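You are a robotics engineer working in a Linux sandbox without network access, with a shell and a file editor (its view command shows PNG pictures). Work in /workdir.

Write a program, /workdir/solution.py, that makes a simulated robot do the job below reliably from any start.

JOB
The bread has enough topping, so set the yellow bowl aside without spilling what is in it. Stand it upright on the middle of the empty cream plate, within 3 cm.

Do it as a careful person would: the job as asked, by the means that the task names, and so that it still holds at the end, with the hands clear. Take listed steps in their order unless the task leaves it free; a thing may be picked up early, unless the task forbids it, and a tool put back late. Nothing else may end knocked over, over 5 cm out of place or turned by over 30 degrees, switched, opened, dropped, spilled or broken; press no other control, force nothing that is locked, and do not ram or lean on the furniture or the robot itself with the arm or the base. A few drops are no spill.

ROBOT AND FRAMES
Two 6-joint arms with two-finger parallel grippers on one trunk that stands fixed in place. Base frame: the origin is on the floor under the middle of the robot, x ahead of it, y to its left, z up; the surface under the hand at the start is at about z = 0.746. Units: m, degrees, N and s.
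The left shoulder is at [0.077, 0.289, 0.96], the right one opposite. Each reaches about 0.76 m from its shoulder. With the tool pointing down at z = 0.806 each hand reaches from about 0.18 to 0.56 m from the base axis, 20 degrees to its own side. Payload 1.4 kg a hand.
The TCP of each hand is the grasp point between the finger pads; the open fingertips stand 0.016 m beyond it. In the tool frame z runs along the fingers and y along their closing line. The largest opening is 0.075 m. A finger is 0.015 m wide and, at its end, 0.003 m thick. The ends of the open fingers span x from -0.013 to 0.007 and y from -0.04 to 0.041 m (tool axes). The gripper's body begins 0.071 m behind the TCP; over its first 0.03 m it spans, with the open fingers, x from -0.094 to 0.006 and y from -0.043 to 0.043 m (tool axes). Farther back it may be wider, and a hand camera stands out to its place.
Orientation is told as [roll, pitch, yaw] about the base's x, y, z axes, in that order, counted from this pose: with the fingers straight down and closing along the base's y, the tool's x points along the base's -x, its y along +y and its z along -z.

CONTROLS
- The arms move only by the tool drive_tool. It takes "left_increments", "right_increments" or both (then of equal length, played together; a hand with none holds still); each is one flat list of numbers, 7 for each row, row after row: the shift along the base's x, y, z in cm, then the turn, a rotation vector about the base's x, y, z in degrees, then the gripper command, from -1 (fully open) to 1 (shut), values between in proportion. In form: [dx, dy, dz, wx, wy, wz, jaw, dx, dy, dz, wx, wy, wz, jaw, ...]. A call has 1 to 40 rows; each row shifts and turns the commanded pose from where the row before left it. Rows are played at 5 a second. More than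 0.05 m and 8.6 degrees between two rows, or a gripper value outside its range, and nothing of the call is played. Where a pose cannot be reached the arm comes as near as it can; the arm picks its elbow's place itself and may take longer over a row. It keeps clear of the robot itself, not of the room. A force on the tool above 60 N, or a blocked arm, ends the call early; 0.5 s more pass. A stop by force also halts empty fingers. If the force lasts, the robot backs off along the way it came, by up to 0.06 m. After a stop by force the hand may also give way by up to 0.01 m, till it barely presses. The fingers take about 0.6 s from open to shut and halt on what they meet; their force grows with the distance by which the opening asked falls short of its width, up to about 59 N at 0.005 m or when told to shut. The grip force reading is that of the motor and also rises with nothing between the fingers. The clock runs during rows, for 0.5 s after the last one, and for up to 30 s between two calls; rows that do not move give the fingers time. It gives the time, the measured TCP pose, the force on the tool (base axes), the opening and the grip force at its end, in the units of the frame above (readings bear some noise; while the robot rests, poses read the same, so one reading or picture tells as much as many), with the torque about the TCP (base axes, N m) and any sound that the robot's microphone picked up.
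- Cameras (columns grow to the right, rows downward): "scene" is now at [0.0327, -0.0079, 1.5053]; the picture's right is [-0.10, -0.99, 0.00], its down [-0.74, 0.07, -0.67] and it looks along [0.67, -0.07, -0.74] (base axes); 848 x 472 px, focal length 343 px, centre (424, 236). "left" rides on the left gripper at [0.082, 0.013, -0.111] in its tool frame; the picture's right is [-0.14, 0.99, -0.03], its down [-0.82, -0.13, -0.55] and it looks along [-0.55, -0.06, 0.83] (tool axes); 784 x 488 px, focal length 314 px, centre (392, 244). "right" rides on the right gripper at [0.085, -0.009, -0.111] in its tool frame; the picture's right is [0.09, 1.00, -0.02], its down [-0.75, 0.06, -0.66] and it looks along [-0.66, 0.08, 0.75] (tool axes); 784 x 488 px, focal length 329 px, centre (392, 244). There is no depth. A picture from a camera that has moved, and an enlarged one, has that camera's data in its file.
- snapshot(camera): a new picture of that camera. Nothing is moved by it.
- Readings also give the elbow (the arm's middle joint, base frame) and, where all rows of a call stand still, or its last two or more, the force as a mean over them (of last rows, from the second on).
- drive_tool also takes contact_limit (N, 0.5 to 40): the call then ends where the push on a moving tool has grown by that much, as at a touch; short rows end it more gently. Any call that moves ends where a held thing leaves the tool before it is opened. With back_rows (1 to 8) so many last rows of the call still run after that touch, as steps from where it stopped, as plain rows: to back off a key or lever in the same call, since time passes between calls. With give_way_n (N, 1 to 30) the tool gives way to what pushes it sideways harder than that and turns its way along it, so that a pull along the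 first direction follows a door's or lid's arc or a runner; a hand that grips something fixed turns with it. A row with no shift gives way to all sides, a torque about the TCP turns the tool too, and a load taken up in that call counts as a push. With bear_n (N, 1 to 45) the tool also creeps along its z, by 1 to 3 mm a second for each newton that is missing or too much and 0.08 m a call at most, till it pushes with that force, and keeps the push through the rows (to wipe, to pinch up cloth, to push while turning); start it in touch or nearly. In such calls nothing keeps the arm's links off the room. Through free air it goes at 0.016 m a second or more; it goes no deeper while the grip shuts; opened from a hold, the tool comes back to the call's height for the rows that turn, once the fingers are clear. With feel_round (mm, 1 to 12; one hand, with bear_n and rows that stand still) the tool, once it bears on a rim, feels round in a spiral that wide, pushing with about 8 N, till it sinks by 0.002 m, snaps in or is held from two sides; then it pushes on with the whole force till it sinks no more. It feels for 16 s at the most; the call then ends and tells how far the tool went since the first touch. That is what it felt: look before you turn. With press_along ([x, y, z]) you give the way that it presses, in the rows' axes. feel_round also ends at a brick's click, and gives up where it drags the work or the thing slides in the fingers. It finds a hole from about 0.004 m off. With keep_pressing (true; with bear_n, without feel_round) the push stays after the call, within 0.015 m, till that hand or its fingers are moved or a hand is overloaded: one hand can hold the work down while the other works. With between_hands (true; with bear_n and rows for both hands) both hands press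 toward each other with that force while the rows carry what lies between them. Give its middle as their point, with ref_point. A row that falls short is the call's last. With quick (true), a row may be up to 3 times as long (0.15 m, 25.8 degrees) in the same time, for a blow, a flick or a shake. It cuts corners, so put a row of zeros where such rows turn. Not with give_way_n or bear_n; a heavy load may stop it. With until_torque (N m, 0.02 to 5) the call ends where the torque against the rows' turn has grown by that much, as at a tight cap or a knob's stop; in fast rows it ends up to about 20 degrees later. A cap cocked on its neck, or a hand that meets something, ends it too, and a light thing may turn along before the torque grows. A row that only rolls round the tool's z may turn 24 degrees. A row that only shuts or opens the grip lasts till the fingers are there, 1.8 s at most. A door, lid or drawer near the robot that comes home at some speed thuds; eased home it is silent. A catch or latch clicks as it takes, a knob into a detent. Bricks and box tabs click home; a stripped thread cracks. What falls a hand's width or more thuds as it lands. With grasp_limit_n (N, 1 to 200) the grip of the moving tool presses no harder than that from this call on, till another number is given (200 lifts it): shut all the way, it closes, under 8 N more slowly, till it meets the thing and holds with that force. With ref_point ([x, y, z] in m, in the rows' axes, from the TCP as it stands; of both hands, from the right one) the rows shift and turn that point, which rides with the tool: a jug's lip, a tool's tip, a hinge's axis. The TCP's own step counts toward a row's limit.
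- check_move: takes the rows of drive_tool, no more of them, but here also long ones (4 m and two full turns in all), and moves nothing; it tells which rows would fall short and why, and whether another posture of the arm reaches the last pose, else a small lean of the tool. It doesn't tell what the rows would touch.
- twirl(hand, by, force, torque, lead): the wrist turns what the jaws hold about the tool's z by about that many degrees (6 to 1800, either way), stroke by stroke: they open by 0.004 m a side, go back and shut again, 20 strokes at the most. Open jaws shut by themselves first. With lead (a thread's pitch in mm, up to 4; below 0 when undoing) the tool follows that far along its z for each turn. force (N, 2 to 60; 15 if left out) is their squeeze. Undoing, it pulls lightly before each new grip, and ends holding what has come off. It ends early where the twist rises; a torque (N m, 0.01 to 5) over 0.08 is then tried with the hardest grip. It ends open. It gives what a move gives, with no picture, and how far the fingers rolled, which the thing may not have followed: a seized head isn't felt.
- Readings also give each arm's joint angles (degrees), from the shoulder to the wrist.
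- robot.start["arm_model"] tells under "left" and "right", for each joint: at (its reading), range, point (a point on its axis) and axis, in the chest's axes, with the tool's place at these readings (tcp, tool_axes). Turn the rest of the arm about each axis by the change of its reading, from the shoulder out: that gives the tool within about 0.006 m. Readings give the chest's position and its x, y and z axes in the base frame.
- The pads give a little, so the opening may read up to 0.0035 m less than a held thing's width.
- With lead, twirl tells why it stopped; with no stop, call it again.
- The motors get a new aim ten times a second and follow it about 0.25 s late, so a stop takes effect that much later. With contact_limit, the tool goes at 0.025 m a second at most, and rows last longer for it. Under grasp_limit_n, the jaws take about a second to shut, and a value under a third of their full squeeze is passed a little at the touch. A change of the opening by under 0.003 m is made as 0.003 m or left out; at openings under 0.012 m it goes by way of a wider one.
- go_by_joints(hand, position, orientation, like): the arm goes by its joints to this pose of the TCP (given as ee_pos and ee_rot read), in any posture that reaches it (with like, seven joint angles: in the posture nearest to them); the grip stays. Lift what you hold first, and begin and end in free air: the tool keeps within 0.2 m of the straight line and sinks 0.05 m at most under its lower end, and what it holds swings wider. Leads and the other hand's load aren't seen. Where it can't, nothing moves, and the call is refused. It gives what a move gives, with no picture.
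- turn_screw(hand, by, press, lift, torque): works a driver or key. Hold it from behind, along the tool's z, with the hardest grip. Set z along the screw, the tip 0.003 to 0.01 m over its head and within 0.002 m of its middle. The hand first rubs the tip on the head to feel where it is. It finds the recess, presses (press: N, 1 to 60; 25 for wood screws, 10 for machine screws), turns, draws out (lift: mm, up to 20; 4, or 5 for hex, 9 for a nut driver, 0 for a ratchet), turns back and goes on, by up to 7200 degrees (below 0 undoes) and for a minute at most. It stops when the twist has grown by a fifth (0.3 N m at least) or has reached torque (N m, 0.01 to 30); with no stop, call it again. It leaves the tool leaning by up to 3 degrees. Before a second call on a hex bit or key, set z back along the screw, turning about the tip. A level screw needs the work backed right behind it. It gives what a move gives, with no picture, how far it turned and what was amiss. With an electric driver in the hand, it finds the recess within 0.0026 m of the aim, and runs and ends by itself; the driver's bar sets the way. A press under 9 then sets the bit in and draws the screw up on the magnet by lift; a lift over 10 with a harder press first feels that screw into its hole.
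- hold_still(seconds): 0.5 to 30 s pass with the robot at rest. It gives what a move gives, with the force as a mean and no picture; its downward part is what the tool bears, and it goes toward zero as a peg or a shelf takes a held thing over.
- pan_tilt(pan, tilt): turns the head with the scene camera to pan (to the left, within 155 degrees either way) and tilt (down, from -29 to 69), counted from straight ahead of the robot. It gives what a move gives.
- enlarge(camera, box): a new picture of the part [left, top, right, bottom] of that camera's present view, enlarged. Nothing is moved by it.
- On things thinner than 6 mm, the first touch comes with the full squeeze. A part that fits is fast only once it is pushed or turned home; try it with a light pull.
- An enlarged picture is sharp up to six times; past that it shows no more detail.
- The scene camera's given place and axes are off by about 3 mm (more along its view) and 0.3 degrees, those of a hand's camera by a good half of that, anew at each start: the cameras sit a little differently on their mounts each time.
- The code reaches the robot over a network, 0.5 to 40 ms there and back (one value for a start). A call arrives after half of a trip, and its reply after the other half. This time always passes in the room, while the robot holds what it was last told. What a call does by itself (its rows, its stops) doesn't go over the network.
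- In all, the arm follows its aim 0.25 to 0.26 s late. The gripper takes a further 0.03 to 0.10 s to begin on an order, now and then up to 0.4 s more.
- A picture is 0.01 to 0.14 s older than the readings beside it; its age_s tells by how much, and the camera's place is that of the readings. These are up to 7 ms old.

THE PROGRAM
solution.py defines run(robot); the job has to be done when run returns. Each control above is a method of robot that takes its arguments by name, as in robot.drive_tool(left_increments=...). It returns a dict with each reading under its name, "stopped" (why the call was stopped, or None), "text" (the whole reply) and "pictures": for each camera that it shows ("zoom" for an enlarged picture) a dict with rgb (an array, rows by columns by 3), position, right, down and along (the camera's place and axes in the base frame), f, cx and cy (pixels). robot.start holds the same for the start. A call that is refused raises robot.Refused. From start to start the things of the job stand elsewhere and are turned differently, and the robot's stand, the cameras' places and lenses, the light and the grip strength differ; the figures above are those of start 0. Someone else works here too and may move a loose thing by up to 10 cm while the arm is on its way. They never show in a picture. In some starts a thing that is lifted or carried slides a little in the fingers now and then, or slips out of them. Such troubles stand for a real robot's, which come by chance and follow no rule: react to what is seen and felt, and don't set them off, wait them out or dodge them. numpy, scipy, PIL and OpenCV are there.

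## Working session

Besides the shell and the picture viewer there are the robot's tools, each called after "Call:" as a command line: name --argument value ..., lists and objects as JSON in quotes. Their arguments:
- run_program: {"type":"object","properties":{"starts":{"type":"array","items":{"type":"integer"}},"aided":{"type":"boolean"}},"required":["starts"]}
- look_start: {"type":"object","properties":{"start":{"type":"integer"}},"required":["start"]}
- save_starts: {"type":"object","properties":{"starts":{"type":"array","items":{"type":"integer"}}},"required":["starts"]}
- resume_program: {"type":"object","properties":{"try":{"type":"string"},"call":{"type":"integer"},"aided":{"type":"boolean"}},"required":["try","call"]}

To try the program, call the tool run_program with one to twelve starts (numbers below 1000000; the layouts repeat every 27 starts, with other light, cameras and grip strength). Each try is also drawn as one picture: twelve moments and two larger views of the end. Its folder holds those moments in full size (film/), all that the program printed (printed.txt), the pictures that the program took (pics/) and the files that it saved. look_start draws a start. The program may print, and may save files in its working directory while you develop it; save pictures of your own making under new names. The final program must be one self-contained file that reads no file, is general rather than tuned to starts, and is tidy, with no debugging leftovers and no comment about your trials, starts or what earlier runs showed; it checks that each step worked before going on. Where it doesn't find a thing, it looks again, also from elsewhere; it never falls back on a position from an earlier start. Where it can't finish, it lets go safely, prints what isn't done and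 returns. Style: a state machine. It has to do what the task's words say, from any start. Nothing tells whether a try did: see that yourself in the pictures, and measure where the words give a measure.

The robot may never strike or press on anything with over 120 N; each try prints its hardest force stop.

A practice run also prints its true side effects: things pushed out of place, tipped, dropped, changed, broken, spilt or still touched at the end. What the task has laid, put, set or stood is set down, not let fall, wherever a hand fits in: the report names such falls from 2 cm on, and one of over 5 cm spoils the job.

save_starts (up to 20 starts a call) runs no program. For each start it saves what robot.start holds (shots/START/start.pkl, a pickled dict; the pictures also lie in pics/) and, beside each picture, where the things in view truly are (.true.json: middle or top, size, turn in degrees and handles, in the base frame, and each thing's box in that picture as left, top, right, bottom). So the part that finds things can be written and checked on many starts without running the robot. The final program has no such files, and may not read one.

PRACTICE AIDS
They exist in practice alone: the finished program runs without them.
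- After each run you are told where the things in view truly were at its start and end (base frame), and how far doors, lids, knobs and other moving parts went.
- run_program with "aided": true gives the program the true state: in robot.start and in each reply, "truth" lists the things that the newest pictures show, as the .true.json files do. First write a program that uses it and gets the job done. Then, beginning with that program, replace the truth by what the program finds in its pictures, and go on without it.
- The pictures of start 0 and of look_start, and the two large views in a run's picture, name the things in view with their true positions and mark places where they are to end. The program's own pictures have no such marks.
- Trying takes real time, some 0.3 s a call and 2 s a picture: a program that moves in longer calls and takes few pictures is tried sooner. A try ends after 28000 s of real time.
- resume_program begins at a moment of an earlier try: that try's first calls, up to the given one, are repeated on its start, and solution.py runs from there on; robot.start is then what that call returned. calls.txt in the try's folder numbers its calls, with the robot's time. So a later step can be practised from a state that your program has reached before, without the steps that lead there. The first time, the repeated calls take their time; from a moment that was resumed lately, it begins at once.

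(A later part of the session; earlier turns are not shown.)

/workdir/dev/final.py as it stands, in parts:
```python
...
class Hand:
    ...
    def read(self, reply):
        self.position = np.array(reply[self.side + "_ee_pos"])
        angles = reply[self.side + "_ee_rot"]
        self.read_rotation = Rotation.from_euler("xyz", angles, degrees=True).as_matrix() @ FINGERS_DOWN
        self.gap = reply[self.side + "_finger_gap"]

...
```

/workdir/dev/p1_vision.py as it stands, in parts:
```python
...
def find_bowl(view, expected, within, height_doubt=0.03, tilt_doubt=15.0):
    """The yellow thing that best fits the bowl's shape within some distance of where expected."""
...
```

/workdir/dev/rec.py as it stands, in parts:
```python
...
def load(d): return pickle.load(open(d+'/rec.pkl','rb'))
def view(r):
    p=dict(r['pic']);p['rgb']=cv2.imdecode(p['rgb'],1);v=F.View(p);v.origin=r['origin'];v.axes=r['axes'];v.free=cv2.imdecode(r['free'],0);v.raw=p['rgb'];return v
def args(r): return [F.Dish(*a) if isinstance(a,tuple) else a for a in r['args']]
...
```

View /tmp/m.png

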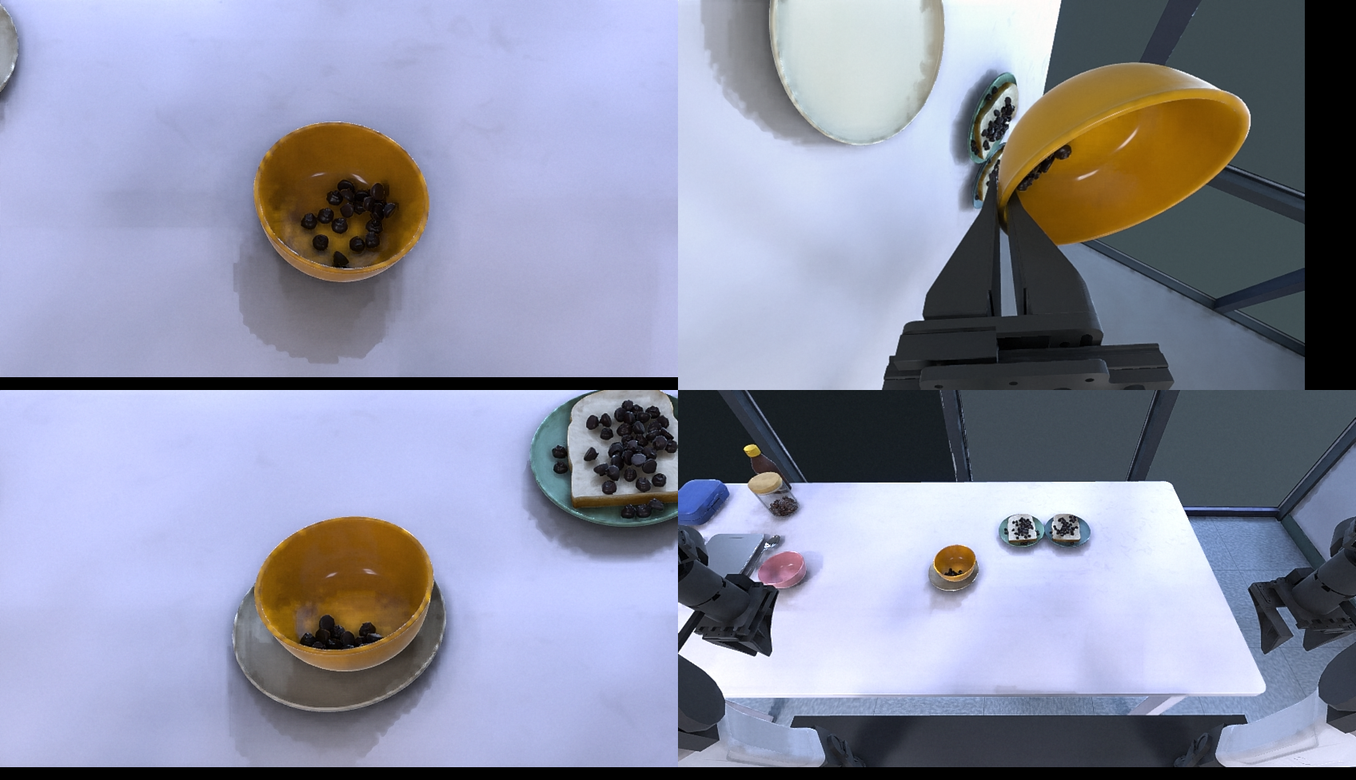

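```bash
cd /workdir && python3 - <<'E'
import sys,glob,re;sys.path.insert(0,'dev')
from rec import *
np.set_printoptions(precision=1,suppress=True)
for d in ('025_start8','026_start10','026_start12','026_start30','026_start33','025_start6'):
    L=open(f'runs/{d}/log.txt').read();print(d)
    R=[r for r in load('runs/'+d) if r['fn']=='find_bowl' and r['state'] in('pinch','carry','lower')]
    k=max(i for i,r in enumerate(R) if r['state']=='pinch')
    for r in R[k:]:
        v=view(r);b=F.find_bowl(v,*args(r)[:4]);m=re.search(r'gap (\S+) (\S+).*\n  #%d snapshot.*\n *chips same (\S+)'%r['n'],L);t=r['truth']['yellow bowl'];y=r['R'][:,1]
        print('  ',r['n'],r['state'],(b.rim-r['tcp'])@r['R']*1000,np.degrees(b.axis@r['R']),'d',round(1000*(b.rim-r['tcp'])@b.axis,1),'yaw',round((t['yaw']-np.degrees(np.arctan2(y[1],y[0])))%360),m and m.groups())
import json
T=json.load(open(glob.glob('shots/1/**/*right*.true.json',recursive=True)[0]));T=T if isinstance(T,list) else T['things']
print([t for t in T if 'chip' in t['name']][:3])
E
```

```text
025_start8
   19 pinch [-3.3 57.5 -8.4] [-14.5  12.2 -54.1] d 21.0 yaw 66 ('0.0061', '31.0', '10/14')
   22 carry [-6.4 57.1 -5.4] [-14.4  15.4 -53.3] d 22.0 yaw 62 ('0.0053', '28.6', '14/14')
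   24 carry [-6.7 57.8 -4.4] [-13.7  14.2 -53.8] d 20.1 yaw 62 ('0.0053', '28.0', '0/14')
   26 carry [-7.6 58.7 -3.4] [ -9.3  13.  -55. ] d 17.9 yaw 62 ('0.0049', '26.3', '14/14')
   31 lower [-8.1 58.7 -3. ] [ -9.3  13.  -55. ] d 17.6 yaw 62 ('0.0049', '26.6', '14/14')
026_start10
   20 pinch [ -8.4 -56.3  -0.4] [-25.6 -13.3 -49.5] d 17.2 yaw 124 ('0.0048', '28.0', '1/5')
   23 carry [ -7.4 -54.1  -2.5] [-25.7 -13.6 -49.3] d 18.3 yaw 123 ('0.0048', '28.6', '5/5')
   25 carry [ -7.7 -54.1  -1.8] [-25.6 -13.  -49.6] d 17.3 yaw 124 ('0.0048', '25.5', '0/9')
   27 carry [ -7.3 -54.2  -1.7] [-23.2 -12.9 -50.8] d 16.6 yaw 125 ('0.0046', '27.1', '8/11')
   29 carry [ -7.4 -54.5  -1.7] [-23.3 -12.7 -50.8] d 16.6 yaw 125 ('0.0046', '26.3', '11/11')
   34 lower [ -7.6 -55.4  -0.7] [-23.4 -12.7 -50.8] d 16.0 yaw 125 ('0.0046', '26.1', '8/14')
026_start12
   56 pinch [-8.9 56.5 -0.9] [-17.3  13.1 -53. ] d 16.5 yaw 56 ('0.0046', '31.8', '12/14')
   58 carry [-8.4 56.  -1.2] [-17.6  13.4 -52.9] d 16.8 yaw 56 ('0.0046', '32.2', '14/14')
   60 carry [-7.8 55.8 -0.9] [-18.   12.4 -53. ] d 15.4 yaw 55 ('0.0046', '29.7', '0/14')
   62 carry [-7.6 55.8 -0.4] [-19.   11.5 -52.8] d 14.1 yaw 52 ('0.0042', '27.1', '13/14')
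   67 lower [-8.2 55.6  0.2] [-19.   11.5 -52.8] d 13.6 yaw 52 ('0.0038', '27.1', '14/14')
026_start30
   57 pinch [-7.2 56.1 -2.8] [-24.   15.2 -49.8] d 20.4 yaw 115 ('0.0055', '28.0', '3/10')
   60 carry [-6.4 54.6 -4.7] [-24.2  15.9 -49.4] d 21.9 yaw 114 ('0.0055', '27.7', '10/10')
   62 carry [-4.6 55.2 -2.5] [-25.6  12.5 -49.7] d 16.3 yaw 112 ('0.0046', '27.8', '10/10')
   64 carry [-5.3 55.1 -1.9] [-26.1  10.9 -49.8] d 14.6 yaw 110 ('0.0044', '26.8', '0/11')
   66 carry [-5.6 55.3 -2. ] [-26.   10.9 -49.9] d 14.9 yaw 111 ('0.0044', '27.0', '11/11')
   71 lower [-5.8 55.6 -1.7] [-26.   10.9 -49.9] d 14.7 yaw 110 ('0.0044', '26.9', '5/7')
026_start33
   17 pinch [-6.8 56.1 -2.1] [-21.7  13.5 -51.3] d 17.8 yaw 111 ('0.0046', '31.9', '3/4')
   19 carry [-6.2 55.  -3.4] [-21.9  14.2 -51. ] d 19.0 yaw 112 ('0.0046', '32.1', '4/4')
   21 carry [-6.5 54.5 -3.7] [-21.8  14.3 -51. ] d 19.4 yaw 111 ('0.0046', '32.5', '4/4')
   23 carry [-5.8 54.9 -3.8] [-21.8  14.4 -51. ] d 19.4 yaw 111 ('0.0046', '32.0', '4/4')
   26 carry [-6.1 55.3 -3.1] [-21.8  14.2 -51. ] d 18.8 yaw 111 ('0.0046', '32.4', '4/4')
   31 lower [-6.1 55.6 -3. ] [-21.8  14.2 -51. ] d 18.8 yaw 111 ('0.0046', '32.6', '4/14')
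025_start6
   18 pinch [-5.3 58.2 -2.6] [-21.9  12.9 -51.3] d 17.5 yaw 98 ('0.0049', '31.9', '2/7')
   20 carry [-4.6 57.  -3.4] [-22.2  13.2 -51.2] d 17.9 yaw 99 ('0.0049', '32.8', '7/7')
   22 carry [-4.7 56.9 -3.7] [-22.   13.4 -51.2] d 18.4 yaw 98 ('0.0049', '31.8', '7/7')
   24 carry [-5.  57.2 -3.7] [-22.1  13.5 -51.1] d 18.7 yaw 98 ('0.0049', '32.0', '7/7')
   28 carry [-5.3 58.2 -2.5] [-22.   13.4 -51.2] d 17.8 yaw 98 ('0.0049', '31.8', '7/7')
   33 lower [-5.3 58.6 -1.8] [-22.   13.3 -51.2] d 17.2 yaw 98 ('0.0049', '32.2', '7/14')
[{'name': 'chocolate chip', 'centre': [0.424, -0.179, 0.768], 'size': [0.012, 0.012, 0.008], 'yaw': -65.0, 'tilt': 93, 'foot_top_z': [0.76, 0.777]}, {'name': 'chocolate chip', 'centre': [0.438, -0.175, 0.774], 'size': [0.012, 0.012, 0.008], 'yaw': 36.0, 'tilt': 132, 'foot_top_z': [0.767, 0.781]}, {'name': 'chocolate chip', 'centre': [0.426, -0.171, 0.765], 'size': [0.011, 0.011, 0.008], 'yaw': 43.0, 'tilt': 138, 'foot_top_z': [0.758, 0.772]}]
```

```bash
cd /workdir && ls -la . dev && wc -l dev/p*.py && cat dev/p1_vision.py
```

```text
.:
total 84
drwxr-xr-x  9 agent agent  4096 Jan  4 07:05 .
drwxr-xr-x 22 root  root   4096 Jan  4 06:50 ..
drwxr-xr-x  2 agent agent  4096 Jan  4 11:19 __pycache__
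drwxr-xr-x  2 agent agent  4096 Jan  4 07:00 data
drwxr-xr-x  2 agent agent  4096 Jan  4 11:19 dev
drwxr-xr-x  2 agent agent  4096 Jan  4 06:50 pics
drwxr-xr-x 75 agent agent  4096 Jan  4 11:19 runs
drwxr-xr-x 16 agent agent  4096 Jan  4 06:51 shots
-rw-r--r--  1 agent agent 47659 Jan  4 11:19 solution.py
drwxr-xr-x  3 agent agent  4096 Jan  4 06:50 start0

dev:
total 296
drwxr-xr-x 2 agent agent  4096 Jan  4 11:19 .
drwxr-xr-x 9 agent agent  4096 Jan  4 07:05 ..
-rw-r--r-- 1 agent agent  2082 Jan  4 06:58 base.py
-rw-r--r-- 1 agent agent  1423 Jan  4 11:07 brief.py
-rwxr-xr-x 1 agent agent   233 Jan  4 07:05 build.sh
-rw-r--r-- 1 agent agent  1005 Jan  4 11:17 calib.py
-rw-r--r-- 1 agent agent  1051 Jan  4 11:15 crops.py
-rw-r--r-- 1 agent agent  1449 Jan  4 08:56 cyc.py
-rw-r--r-- 1 agent agent   832 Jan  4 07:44 dbgfit.py
-rw-r--r-- 1 agent agent   178 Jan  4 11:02 ed.py
-rw-r--r-- 1 agent agent  1371 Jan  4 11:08 evalalign.py
-rw-r--r-- 1 agent agent  1475 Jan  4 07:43 evalbowl.py
-rw-r--r-- 1 agent agent  2694 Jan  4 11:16 evalfit.py
-rw-r--r-- 1 agent agent  3566 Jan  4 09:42 exp_cycles.py
-rw-r--r-- 1 agent agent 42604 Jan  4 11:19 final.py
-rw-r--r-- 1 agent agent 42306 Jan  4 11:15 final_old.py
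-rw-r--r-- 1 agent agent  1057 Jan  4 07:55 hook_force.py
-rw-r--r-- 1 agent agent   665 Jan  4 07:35 hook_grips.py
-rw-r--r-- 1 agent agent   529 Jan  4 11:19 hook_tilt.py
-rw-r--r-- 1 agent agent  2254 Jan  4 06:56 kin.py
-rwxr-xr-x 1 agent agent   131 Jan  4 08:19 mk_cycles.sh
-rwxr-xr-x 1 agent agent  1057 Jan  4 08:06 mk_slide.sh
-rw-r--r-- 1 agent agent   386 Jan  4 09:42 mont.py
-rw-r--r-- 1 agent agent 14982 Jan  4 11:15 p1_old.py.txt
-rw-r--r-- 1 agent agent 15317 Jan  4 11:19 p1_vision.py
-rw-r--r-- 1 agent agent  9468 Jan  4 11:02 p2_arm.py
-rw-r--r-- 1 agent agent 17819 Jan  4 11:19 p3_job.py
-rw-r--r-- 1 agent agent 14950 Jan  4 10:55 p3_old.py.txt
-rw-r--r-- 1 agent agent  4526 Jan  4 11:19 p4_dev.py
-rw-r--r-- 1 agent agent  1136 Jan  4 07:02 prof.py
-rw-r--r-- 1 agent agent  2348 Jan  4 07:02 prof2.py
-rw-r--r-- 1 agent agent  1758 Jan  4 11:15 rec.py
-rw-r--r-- 1 agent agent  1444 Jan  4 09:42 recount.py
-rw-r--r-- 1 agent agent   709 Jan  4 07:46 sumforce.py
-rw-r--r-- 1 agent agent   674 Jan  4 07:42 sumgrip.py
-rw-r--r-- 1 agent agent   905 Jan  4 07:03 t_prof.py
-rw-r--r-- 1 agent agent  1006 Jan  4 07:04 t_vis.py
-rw-r--r-- 1 agent agent   411 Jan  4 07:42 zooms.py
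  335 dev/p1_vision.py
  194 dev/p2_arm.py
  388 dev/p3_job.py
   65 dev/p4_dev.py
   26 dev/prof.py
   34 dev/prof2.py
 1042 total
"""Stand the yellow bowl upright on the middle of the empty cream plate.

The head camera finds both dishes. One hand pinches the bowl's wall at the rim, guided by its
own camera, carries it low and level, and lowers it until it rests. Where no single hand reaches
both places, the bowl is set down half way and the other hand takes over.
Lengths are in metres; angles are in degrees unless they are joint vectors.
"""
from contextlib import suppress
from dataclasses import dataclass, replace
from itertools import product

import cv2
import numpy as np
from scipy.optimize import least_squares
from scipy.spatial.transform import Rotation

UP = np.array([0.0, 0.0, 1.0])

# The dishes as stacks of rings: (depth under the rim, radius).
BOWL_RINGS = np.array([(0.002, 0.059), (0.012, 0.0563), (0.020, 0.0548), (0.027, 0.0523),
                       (0.034, 0.0481), (0.040, 0.0428), (0.044, 0.035)])
PLATE_RINGS = np.array([(0.001, 0.075), (0.004, 0.074)])
BOWL_RADIUS, BOWL_HEIGHT, BOWL_FOOT = 0.060, 0.050, 0.033
PLATE_RADIUS, PLATE_HEIGHT, PLATE_FLOOR = 0.075, 0.019, 0.010
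WALL_RADIUS, WALL_SLOPE = 0.054, 11.5  # where the bowl is pinched; the slope is from the vertical
CHIP_WIDTH, CHIP_HEIGHT = 0.012, 0.008
NOMINAL_TABLE = 0.75  # only seeds the search; the height is measured


def unit(v):
    return v / np.maximum(np.linalg.norm(v, axis=-1, keepdims=True), 1e-12)


def flat(v):
    return np.array([v[0], v[1], 0.0])


def apart(a, b):
    """Horizontal distance."""
    return float(np.hypot(a[0] - b[0], a[1] - b[1]))


def turn(rotation_vector):
    return Rotation.from_rotvec(rotation_vector, degrees=True).as_matrix()


def turn_between(start, end):
    return Rotation.from_matrix(end @ start.T).as_rotvec(degrees=True)


def swing_onto(a, b):
    """The shortest turn that takes unit vector a to b, as a rotation vector."""
    cross = np.cross(a, b)
    sine = np.linalg.norm(cross)
    return cross / max(sine, 1e-9) * np.degrees(np.arctan2(sine, a @ b))


def capped(v, limit):
    return v * min(1.0, limit / max(np.linalg.norm(v), 1e-9))


# ---------------------------------------------------------------- seeing

@dataclass
class Dish:
    rim: np.ndarray       # middle of the rim
    axis: np.ndarray      # from the foot to the rim
    showing: float = 0.0  # share of the outline that nothing hides
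    seen: float = 0.0     # share of the outline that edges confirm

    @property
    def tilt(self):
        return float(np.linalg.norm(swing_onto(self.axis, UP)))


class View:
    """A picture with its camera."""

    def __init__(self, picture, camera=None):
        self.camera = camera
        self.origin = np.array(picture["position"], float)
        self.axes = np.array([picture["right"], picture["down"], picture["along"]], float)
        self.focal = picture["f"]
        self.centre = np.array([picture["cx"], picture["cy"]]) - 0.5
        self.rgb = cv2.GaussianBlur(np.asarray(picture["rgb"], np.float32), (0, 0), 0.8)
        self.size = np.array(self.rgb.shape[1::-1])
        warm = self.rgb[..., :2].mean(axis=2)
        self.yellowness = (warm - self.rgb[..., 2]) / (warm + 12)
        self.log_rgb = np.log(self.rgb + 12)
        self.yellow = np.minimum(self.yellowness, 0.33)  # alike on the glossy rim and inside the bowl
        self.shade = -np.log(self.rgb.mean(axis=2) + 30)
        self.cream = self.log_rgb[..., 0] - 0.6 * self.log_rgb[..., 2]
        self.white = np.percentile(self.rgb[::4, ::4].mean(axis=2), 85)
        self.free = np.zeros(self.yellowness.shape, np.uint8)
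        self.free[2:-2, 2:-2] = 1

    def project(self, points):
        local = (points - self.origin) @ self.axes.T
        return self.centre + self.focal * local[..., :2] / np.maximum(local[..., 2:], 0.01)

    def ray(self, pixel):
        return unit(np.append((pixel - self.centre) / self.focal, 1.0) @ self.axes)

    def on_level(self, pixel, z):
        ray = self.ray(pixel)
        return self.origin + ray * (z - self.origin[2]) / min(ray[2], -0.05)

    def scale(self, point):
        """Pixels per metre at a point."""
        return self.focal / max((point - self.origin) @ self.axes[2], 0.03)

    def hide(self, pixels, margin):
        """Disregard the convex patch round these pixels from now on."""
        hull = cv2.convexHull(np.clip(pixels, -5000, 5000).round().astype(np.int32))
        cv2.fillConvexPoly(self.free, hull, 0)
        cv2.polylines(self.free, [hull], True, 0, 2 * margin)

    def shows(self, pixels):
        index = np.clip(pixels, 0, self.size - 1).round().astype(int)
        return self.free[index[..., 1], index[..., 0]] > 0

    @staticmethod
    def sample(layer, pixels):
        pixels = np.clip(pixels, -10, 10000).astype(np.float32)
        return cv2.remap(layer, pixels[..., 0], pixels[..., 1], cv2.INTER_LINEAR,
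                         borderMode=cv2.BORDER_REPLICATE)


ANGLES = np.radians(np.arange(0, 360, 3))
RING = np.column_stack([np.cos(ANGLES), np.sin(ANGLES), np.zeros(len(ANGLES))])
LEAST_RIM = 0.35  # share of the plate's rim that has to be seen


def along_loop(points):
    return np.roll(points, -1, axis=0) - np.roll(points, 1, axis=0)


@dataclass
class Contour:
    """A line that a dish shows in a picture: the outline of a stack of thick rings."""
    rings: np.ndarray  # rows of (depth under the rim, radius)
    swell: float       # half their thickness; below 0 for the inner side
    layer: str         # the View's layer that falls across the line, going outward
    least_fall: float

    def points(self, view, dish):
        """Points of the dish that lie evenly along the line in the picture."""
        upright = (self.rings[:, 1:, None] * RING - self.rings[:, :1, None] * UP).reshape(-1, 3)
        points = dish.rim + upright @ turn(swing_onto(UP, dish.axis)).T
        pixels = view.project(points).astype(np.float32)
        hull = cv2.convexHull(pixels, returnPoints=False).ravel()
        hull = np.append(hull, hull[0])
        lengths = np.append(0, np.cumsum(np.linalg.norm(np.diff(pixels[hull], axis=0), axis=1)))
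        evenly = np.linspace(0, lengths[-1], 90, endpoint=False)
        points = np.column_stack([np.interp(evenly, lengths, column) for column in points[hull].T])
        return points + self.swell * unit(np.cross(along_loop(points), points - view.origin))

    def pixels(self, view, dish):
        return view.project(self.points(view, dish))

    def mask(self, view, dish):
        corners = np.clip(self.pixels(view, dish), -5000, 5000).round().astype(np.int32)
        return cv2.fillConvexPoly(np.zeros_like(view.free), corners, 1) > 0

    def edges(self, view, dish, half):
        """The strongest edges within so many pixels of the line, as matches for Fit.solve."""
        points = self.points(view, dish)
        pixels = view.project(points)
        normals = outward(pixels)
        lines = pixels[:, None] + np.arange(-half, half, 0.5)[:, None] * normals[:, None]
        inner, outer = lines - 1.5 * normals[:, None], lines + 1.5 * normals[:, None]
        layer = getattr(view, self.layer)
        fall = (view.sample(layer, inner) - view.sample(layer, outer)) * view.shows(inner) * view.shows(outer)
        edges = lines[np.arange(len(lines)), fall.argmax(axis=1)]
        valid = fall.max(axis=1) > self.least_fall
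        if self.swell < 0:  # the inner side is sharp only on the near half
            valid &= (points - dish.rim) @ (view.origin - dish.rim) > 0
        return np.hstack([points, normals, edges])[valid]


def outward(pixels):
    return unit(along_loop(pixels)[:, ::-1] * [1, -1])


BOWL_OUTLINE = Contour(BOWL_RINGS, 0.0017, "yellow", 0.07)
BOWL_MOUTH = Contour(BOWL_RINGS[:1], -0.002, "shade", 0.10)
PLATE_OUTLINE = Contour(PLATE_RINGS, 0.0, "cream", 0.035)


@dataclass
class Fit:
    """Fits a dish to a picture. What is known beforehand steadies its height and tilt."""
    view: View
    prior: Dish
    height_doubt: float
    tilt_doubt: float

    def solve(self, dish, matches, tolerance):
        """Move the dish so that its points meet their edges. Returns it, and which of them do."""
        points, normals, edges = np.hsplit(matches, [3, 5])

        def build(x):
            return Dish(dish.rim + x[:3] / 1000, turn(flat(x[3:])) @ dish.axis)

        def misses(x):
            moved = build(x).rim + (points - dish.rim) @ turn(flat(x[3:])).T
            return ((self.view.project(moved) - edges) * normals).sum(axis=1) / tolerance

        def residuals(x):
            trial, miss = build(x), misses(x)
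            known = [*swing_onto(trial.axis, self.prior.axis) / self.tilt_doubt,
                     (trial.rim[2] - self.prior.rim[2]) / self.height_doubt]
            return np.append(np.sign(miss) * np.sqrt(np.log1p(miss ** 2)), known)

        best = least_squares(residuals, np.zeros(5), method="lm", max_nfev=90, ftol=1e-3).x
        return build(best), np.abs(misses(best)) < 1.5

    def trace(self, dish, contours):
        """Fit to the edges near the contours, ever more narrowly. The first is the outline."""
        view = self.view
        for reach in (0.008, 0.005, 0.003):
            half = max(reach * view.scale(dish.rim), 2.5)
            matches = [contour.edges(view, dish, half) for contour in contours]
            if len(matches[0]) < 10:
                return Dish(dish.rim, dish.axis)
            dish, met = self.solve(dish, np.vstack(matches), max(0.8, 0.2 * half))
        showing = view.shows(contours[0].pixels(view, dish))
        return Dish(dish.rim, dish.axis, showing.mean(), met[:len(matches[0])].sum() / len(showing))

    def wrap(self, dish, patch):
        """Fit the bowl's outline round a patch of pixels."""
        hull = cv2.convexHull(patch).reshape(-1, 2)
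        for share in (0.3, 0.15, 0.05):
            points = BOWL_OUTLINE.points(self.view, dish)
            normals = outward(self.view.project(points))
            edges = hull[(hull @ normals.T).argmax(axis=0)] + normals
            matches = np.hstack([points, normals, edges])[self.view.shows(edges)]
            if len(matches) >= 10:
                dish = self.solve(dish, matches, share * BOWL_RADIUS * self.view.scale(dish.rim))[0]
        return dish


def largest_patches(mask):
    """Pixels of the largest patches, and of the two largest together, as a finger may part them."""
    _, labels, stats, _ = cv2.connectedComponentsWithStats(mask.astype(np.uint8))
    order = 1 + np.argsort(-stats[1:, cv2.CC_STAT_AREA])[:4]
    patches = [np.argwhere(labels == label)[:, ::-1].astype(np.int32) for label in order]
    return patches + [np.vstack(patches[:2])] if len(patches) > 1 else patches


def find_bowl(view, expected, within, height_doubt=0.03, tilt_doubt=15.0):
    """The yellow thing that best fits the bowl's shape within some distance of where expected."""
    yellow = view.yellowness > 0.45
    rough = Fit(view, expected, height_doubt, tilt_doubt / 3)
    fine = replace(rough, tilt_doubt=tilt_doubt)
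    guesses = [expected]
    for patch in largest_patches(yellow):
        rim = view.on_level(patch.mean(axis=0), expected.rim[2] - 0.015) + 0.015 * UP
        large = len(patch) > max(0.5 * (BOWL_RADIUS * view.scale(rim)) ** 2, 60)
        if large and apart(rim, expected.rim) < within + BOWL_RADIUS:
            guesses.append(rough.wrap(Dish(rim, expected.axis), patch))
    bowls = [fine.trace(guess, (BOWL_OUTLINE, BOWL_MOUTH)) for guess in guesses]
    bowls = [bowl for bowl in bowls if bowl.seen > 0.4 and apart(bowl.rim, expected.rim) < within
             and yellow[BOWL_OUTLINE.mask(view, bowl)].mean() > 0.3]
    return max(bowls, key=lambda bowl: bowl.seen, default=None)


def find_heap(view, bowl):
    """The way from the bowl's middle to where its contents lie thickest."""
    dark = (view.rgb[..., 0] < 0.3 * view.white) & (view.yellowness < 0.5)
    dark &= BOWL_MOUTH.mask(view, bowl)
    density = cv2.GaussianBlur(dark.astype(np.float32), (0, 0), 0.007 * view.scale(bowl.rim))
    thickest = np.array(cv2.minMaxLoc(density)[3])
    return flat(view.on_level(thickest, bowl.rim[2] - 0.6 * BOWL_HEIGHT) - bowl.rim) * dark.any()


def level_grid(middle, half, step):
    ticks = np.arange(-half, half + step / 2, step)
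    x, y = np.meshgrid(ticks, ticks, indexing="ij")
    return middle + np.stack([x, y, np.zeros_like(x)], axis=-1)


def ring_candidates(view, middle, within, count, step=0.002):
    """Middles of plate-sized rings of edges on the level of `middle`, the likeliest first."""
    grid = level_grid(middle, within + PLATE_RADIUS + 0.01, step)
    pixels = view.project(grid)
    top = cv2.GaussianBlur(view.sample(view.cream, pixels), (0, 0), 0.7)
    usable = cv2.erode(view.shows(pixels).astype(np.uint8), np.ones((3, 3), np.uint8))
    slopes = np.gradient(top)
    weight = usable / np.maximum(np.hypot(*slopes), 0.03)
    spokes = level_grid(np.zeros(3), PLATE_RADIUS + 0.009, step)
    length = np.linalg.norm(spokes, axis=2) + 1e-9
    band = np.exp(-0.5 * ((length - PLATE_RADIUS) / 0.002) ** 2)
    inward = -spokes * (band / band.sum() / length)[..., None]
    score = sum(cv2.filter2D((slope * weight).astype(np.float32), -1, inward[..., k])
                for k, slope in enumerate(slopes))
    score[np.linalg.norm(grid - middle, axis=2) > within] = 0
    peaks = (score == cv2.dilate(score, np.ones((9, 9), np.uint8))) & (score > 0.04)
    return grid[peaks][np.argsort(-score[peaks])[:count]]


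def bare_share(view, plate):
    """Share of the plate's visible floor that is pale and no bluer than the table round it."""
    def colours(radii):
        pixels = view.project(plate.rim + PLATE_RADIUS * radii[:, None, None] * RING)
        free = view.shows(pixels)
        return view.sample(view.rgb, pixels).mean(axis=-1)[free], view.sample(view.yellowness, pixels)[free]

    light, warmth = colours(np.sqrt(np.linspace(0.02, 0.75, 12)))
    table_light, table_warmth = colours(np.linspace(1.3, 1.9, 5))
    if min(len(light), len(table_light)) < 50:
        return 0.0
    return float(np.mean((light > 0.5 * np.percentile(table_light, 70))
                         & (warmth > np.median(table_warmth) - 0.03)))


def plate_rims(view, expected, within, height_doubt, tilt_doubt):
    """Plate-sized rims near where expected, the best confirmed first."""
    fit = Fit(view, expected, height_doubt, tilt_doubt)
    middles = ring_candidates(view, expected.rim, within, 6)
    plates = [fit.trace(Dish(middle, UP), (PLATE_OUTLINE,)) for middle in middles]
    return sorted((plate for plate in plates if plate.seen > LEAST_RIM), key=lambda plate: -plate.seen)


def find_chips(view, middle, within, step=0.0015):
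    """Small dark spots on a pale ground on the level of `middle`, the nearest to it first."""
    grid = level_grid(middle, within, step)
    pixels = view.project(grid)
    light = view.sample(view.rgb, pixels).mean(axis=2) * view.shows(pixels)
    ground = cv2.medianBlur(light.astype(np.uint8), 33)
    dark = (light < 0.62 * ground) | (ground < 0.3 * view.white)
    _, _, stats, centres = cv2.connectedComponentsWithStats(dark.astype(np.uint8))
    sizes = stats[:, cv2.CC_STAT_AREA] * (step / CHIP_WIDTH) ** 2
    spots = [grid[0, 0] + step * flat(centre[::-1]) for centre in centres[(0.15 < sizes) & (sizes < 5)]]
    return sorted(spots, key=lambda spot: apart(spot, middle))
```

```bash
cd /workdir && cat dev/p2_arm.py
```

```text
class Clearance:
    """How far each place on the table is from anything that the head camera sees on it."""

    STEP, HALF = 0.005, 0.6

    def __init__(self, view, middle, ignore):
        self.grid = level_grid(middle, self.HALF, self.STEP)
        pixels = view.project(self.grid)
        top = view.sample(view.log_rgb, pixels)
        busy = cv2.morphologyEx(top, cv2.MORPH_GRADIENT, np.ones((3, 3), np.uint8)).max(axis=2) > 0.3
        busy &= view.shows(pixels)
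        for dish in ignore:
            busy &= np.linalg.norm((self.grid - dish.rim)[..., :2], axis=2) > PLATE_RADIUS + 0.03
        self.distance = cv2.distanceTransform((~busy).astype(np.uint8), cv2.DIST_L2, 5) * self.STEP

    def at(self, point):
        index = np.clip((point - self.grid[0, 0])[:2] / self.STEP, 0, len(self.grid) - 1)
        return float(self.distance[tuple(index.round().astype(int))])

    def route(self, start, end):
        """Corners of a way from start to end, bent toward the robot if things stand between."""
        wanted = min(BOWL_RADIUS, self.at(start), self.at(end)) - 0.01
        routes = [[end]] + [[(start + end) / 2 - [bend, 0, 0], end] for bend in (0.05, 0.10, 0.16)]

        def room(corners):
            legs = zip([start] + corners, corners)
            return min(wanted, *(self.at(p) for a, b in legs for p in np.linspace(a, b, 30)))

        return max(routes, key=room)


# ---------------------------------------------------------------- moving

FINGERS_DOWN = np.diag([-1.0, 1.0, -1.0])
FULL_OPENING = 0.075
SQUEEZE = 30  # N
ROW_TIME = 0.2  # s
ROW_LIMITS = np.repeat([5.0, 8.5], 3)  # cm and degrees
TURN_RATE = 22  # degrees a second
FAST, CARRYING, SLOW = 0.13, 0.08, 0.04  # metres a second
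SHARED = np.array([0.49, 0.0, 0.0])  # the middle of the area that both arms reach
PARK = {"left": np.array([0.25, 0.46, 0.98]), "right": np.array([0.25, -0.48, 0.98])}
LOOKOUT = {"left": np.array([0.32, 0.12, 1.0]), "right": np.array([0.32, -0.12, 1.0])}


class Interrupted(Exception):
    """A move ended early."""


class Linkage:
    """An arm's kinematics, to judge what it can reach."""

    def __init__(self, start, side):
        model = start["arm_model"][side]
        moving = [i for i, (low, high) in enumerate(model["range"]) if high > low]
        chest, chest_axes = np.array(start["chest position"]), np.array(start["chest axes"])
        self.home = np.radians(model["at"])[moving]
        self.limits = np.radians(model["range"])[moving].T
        self.points = np.array(model["point"])[moving] @ chest_axes + chest
        self.axes = np.array([unit(a) for a in np.array(model["axis"])[moving] @ chest_axes])
        self.tcp = np.array(model["tcp"]) @ chest_axes + chest
        self.tool = Rotation.from_matrix((np.array(model["tool_axes"]) @ chest_axes).T).as_matrix()
        self.base = self.points[0]
        self.span = np.linalg.norm(np.diff(self.points[1:4], axis=0), axis=1).sum()

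    def forward(self, joints):
        rotation, shift, points, axes = np.eye(3), np.zeros(3), [], []
        turns = Rotation.from_rotvec(self.axes * (joints - self.home)[:, None]).as_matrix()
        for point, axis, joint_turn in zip(self.points, self.axes, turns):
            points.append(rotation @ point + shift)
            axes.append(rotation @ axis)
            shift = shift + rotation @ (point - joint_turn @ point)
            rotation = rotation @ joint_turn
        return rotation @ self.tcp + shift, rotation @ self.tool, np.array(points), np.array(axes)

    def reaches(self, position, rotation):
        """Whether the pose is reached with some travel to spare in each joint and in the stretch."""
        spare = np.radians(4)
        joints = self.home
        for _ in range(40):
            tcp, tool, points, axes = self.forward(joints)
            miss = np.append(position - tcp, 0.2 * np.radians(turn_between(tool, rotation)))
            if np.linalg.norm(miss) < 5e-4:
                return np.linalg.norm(points[3] - points[1]) < self.span - 0.010
            jacobian = np.vstack([np.cross(axes, tcp - points).T, 0.2 * axes.T])
            step = jacobian.T @ np.linalg.solve(jacobian @ jacobian.T + 1e-4 * np.eye(6), miss)
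            joints = np.clip(joints + capped(step, 0.5), self.limits[0] + spare, self.limits[1] - spare)
        return False

    def bearing(self, point):
        return np.degrees(np.arctan2(point[1] - self.base[1], point[0] - self.base[0]))


class Hand:
    """One arm with its gripper and camera. Its rotations are true ones: as read, times `skew`."""

    def __init__(self, robot, side):
        self.robot, self.side = robot, side
        self.linkage = Linkage(robot.start, side)
        self.skew = np.eye(3)
        self.read(robot.start)
        self.aim, self.aim_rotation = self.position, self.read_rotation
        self.opening = FULL_OPENING

    def read(self, reply):
        self.position = np.array(reply[self.side + "_ee_pos"])
        angles = reply[self.side + "_ee_rot"]
        self.read_rotation = Rotation.from_euler("xyz", angles, degrees=True).as_matrix() @ FINGERS_DOWN
        self.gap = reply[self.side + "_finger_gap"]

    @property
    def rotation(self):
        return self.read_rotation @ self.skew

    def play(self, steps):
        jaw = 1 - 2 * self.opening / FULL_OPENING
        for first in range(0, len(steps), 40):
            batch = steps[first:first + 40]
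            rows = [float(value) for step in batch for value in (*step, jaw)]
            reply = self.robot.drive_tool(**{self.side + "_increments": rows}, grasp_limit_n=SQUEEZE)
            self.read(reply)
            if reply["stopped"]:
                self.aim, self.aim_rotation = self.position, self.read_rotation
                raise Interrupted(reply["stopped"])
            for step in batch:
                self.aim, self.aim_rotation = self.aim + step[:3] / 100, turn(step[3:]) @ self.aim_rotation

    def glide(self, position, rotation=None, speed=SLOW, rest=1):
        """Ease the commanded pose along a straight line; the tool turns as seen from the arm."""
        end_rotation = self.aim_rotation if rotation is None else rotation @ self.skew.T
        local = turn(-self.linkage.bearing(self.aim) * UP) @ self.aim_rotation
        twist = turn_between(local, turn(-self.linkage.bearing(position) * UP) @ end_rotation)
        sweep = abs(self.linkage.bearing(position) - self.linkage.bearing(self.aim))
        seconds = max(np.linalg.norm(position - self.aim) / speed, (np.linalg.norm(twist) + sweep) / TURN_RATE)
        count = int(np.clip(np.ceil(seconds / ROW_TIME), 1, 36))
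        last_point, last_tool, steps = self.aim, self.aim_rotation, []
        for t in np.linspace(0, 1, count + 1)[1:]:
            share = t * t * (3 - 2 * t)
            point = self.aim + share * (position - self.aim)
            tool = turn(self.linkage.bearing(point) * UP) @ turn(share * twist) @ local
            step = np.append(100 * (point - last_point), turn_between(last_tool, tool))
            parts = 1 + int(np.linalg.norm(step / ROW_LIMITS))
            steps += [step / parts] * parts
            last_point, last_tool = point, tool
        self.play(steps + [np.zeros(6)] * rest)

    def trim(self, position, tolerance):
        """Make up for what friction leaves the tool short of a position."""
        for _ in range(3):
            miss = position - self.position
            if np.linalg.norm(miss) > tolerance:
                self.glide(position + capped(self.aim + 0.8 * miss - position, 0.025))

    def set_opening(self, opening, rows=4):
        self.opening = opening
        self.play([np.zeros(6)] * rows)

    def reaches(self, position, rotation):
        return self.linkage.reaches(position, rotation @ self.skew.T)

    def lean_to_reach(self, position, rotation, pivot, rises=(0.0,)):
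        """The pose leaned outward about a pivot by the least angle that brings it within reach.

        Returns position, rotation and angle, or None.
        """
        sideways = np.cross(unit(flat(pivot - self.linkage.base)), UP)
        for angle in (0, 2, 4, 7, 11, 16, 22):
            lean = turn(angle * sideways)
            leaned = pivot + lean @ (position - pivot)
            if all(self.reaches(leaned + rise * UP, lean @ rotation) for rise in rises):
                return leaned, lean @ rotation, angle
        return None

    def look(self):
        """A picture from this hand, with the gripper masked out."""
        view = View(self.robot.snapshot(camera=self.side)["pictures"][self.side], self.side)
        correction = self.rotation @ self.read_rotation.T
        view.origin = self.position + correction @ (view.origin - self.position)
        view.axes = view.axes @ correction.T
        finger = [(x, y + self.gap / 2, z) for z, xs, thick in FINGER for x in xs for y in (0, thick)]
        for part in (finger, np.multiply(finger, (1, -1, 1)), GRIPPER_BODY):
            view.hide(view.project(self.position + np.array(part) @ self.rotation.T), 7)
        return view

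    def park(self):
        if np.linalg.norm(self.position - PARK[self.side]) > 0.04:
            self.glide(PARK[self.side], FINGERS_DOWN, FAST, rest=0)


# Sections of a finger in tool axes, (z, range of x, thickness), and the corners of the body.
FINGER = [(0.017, (-0.008, 0.005), 0.003), (-0.071, (-0.094, 0.006), 0.026)]
GRIPPER_BODY = [(x, y, z) for x in (-0.094, 0.006) for y in (-0.045, 0.045) for z in (-0.071, -0.15)]
```

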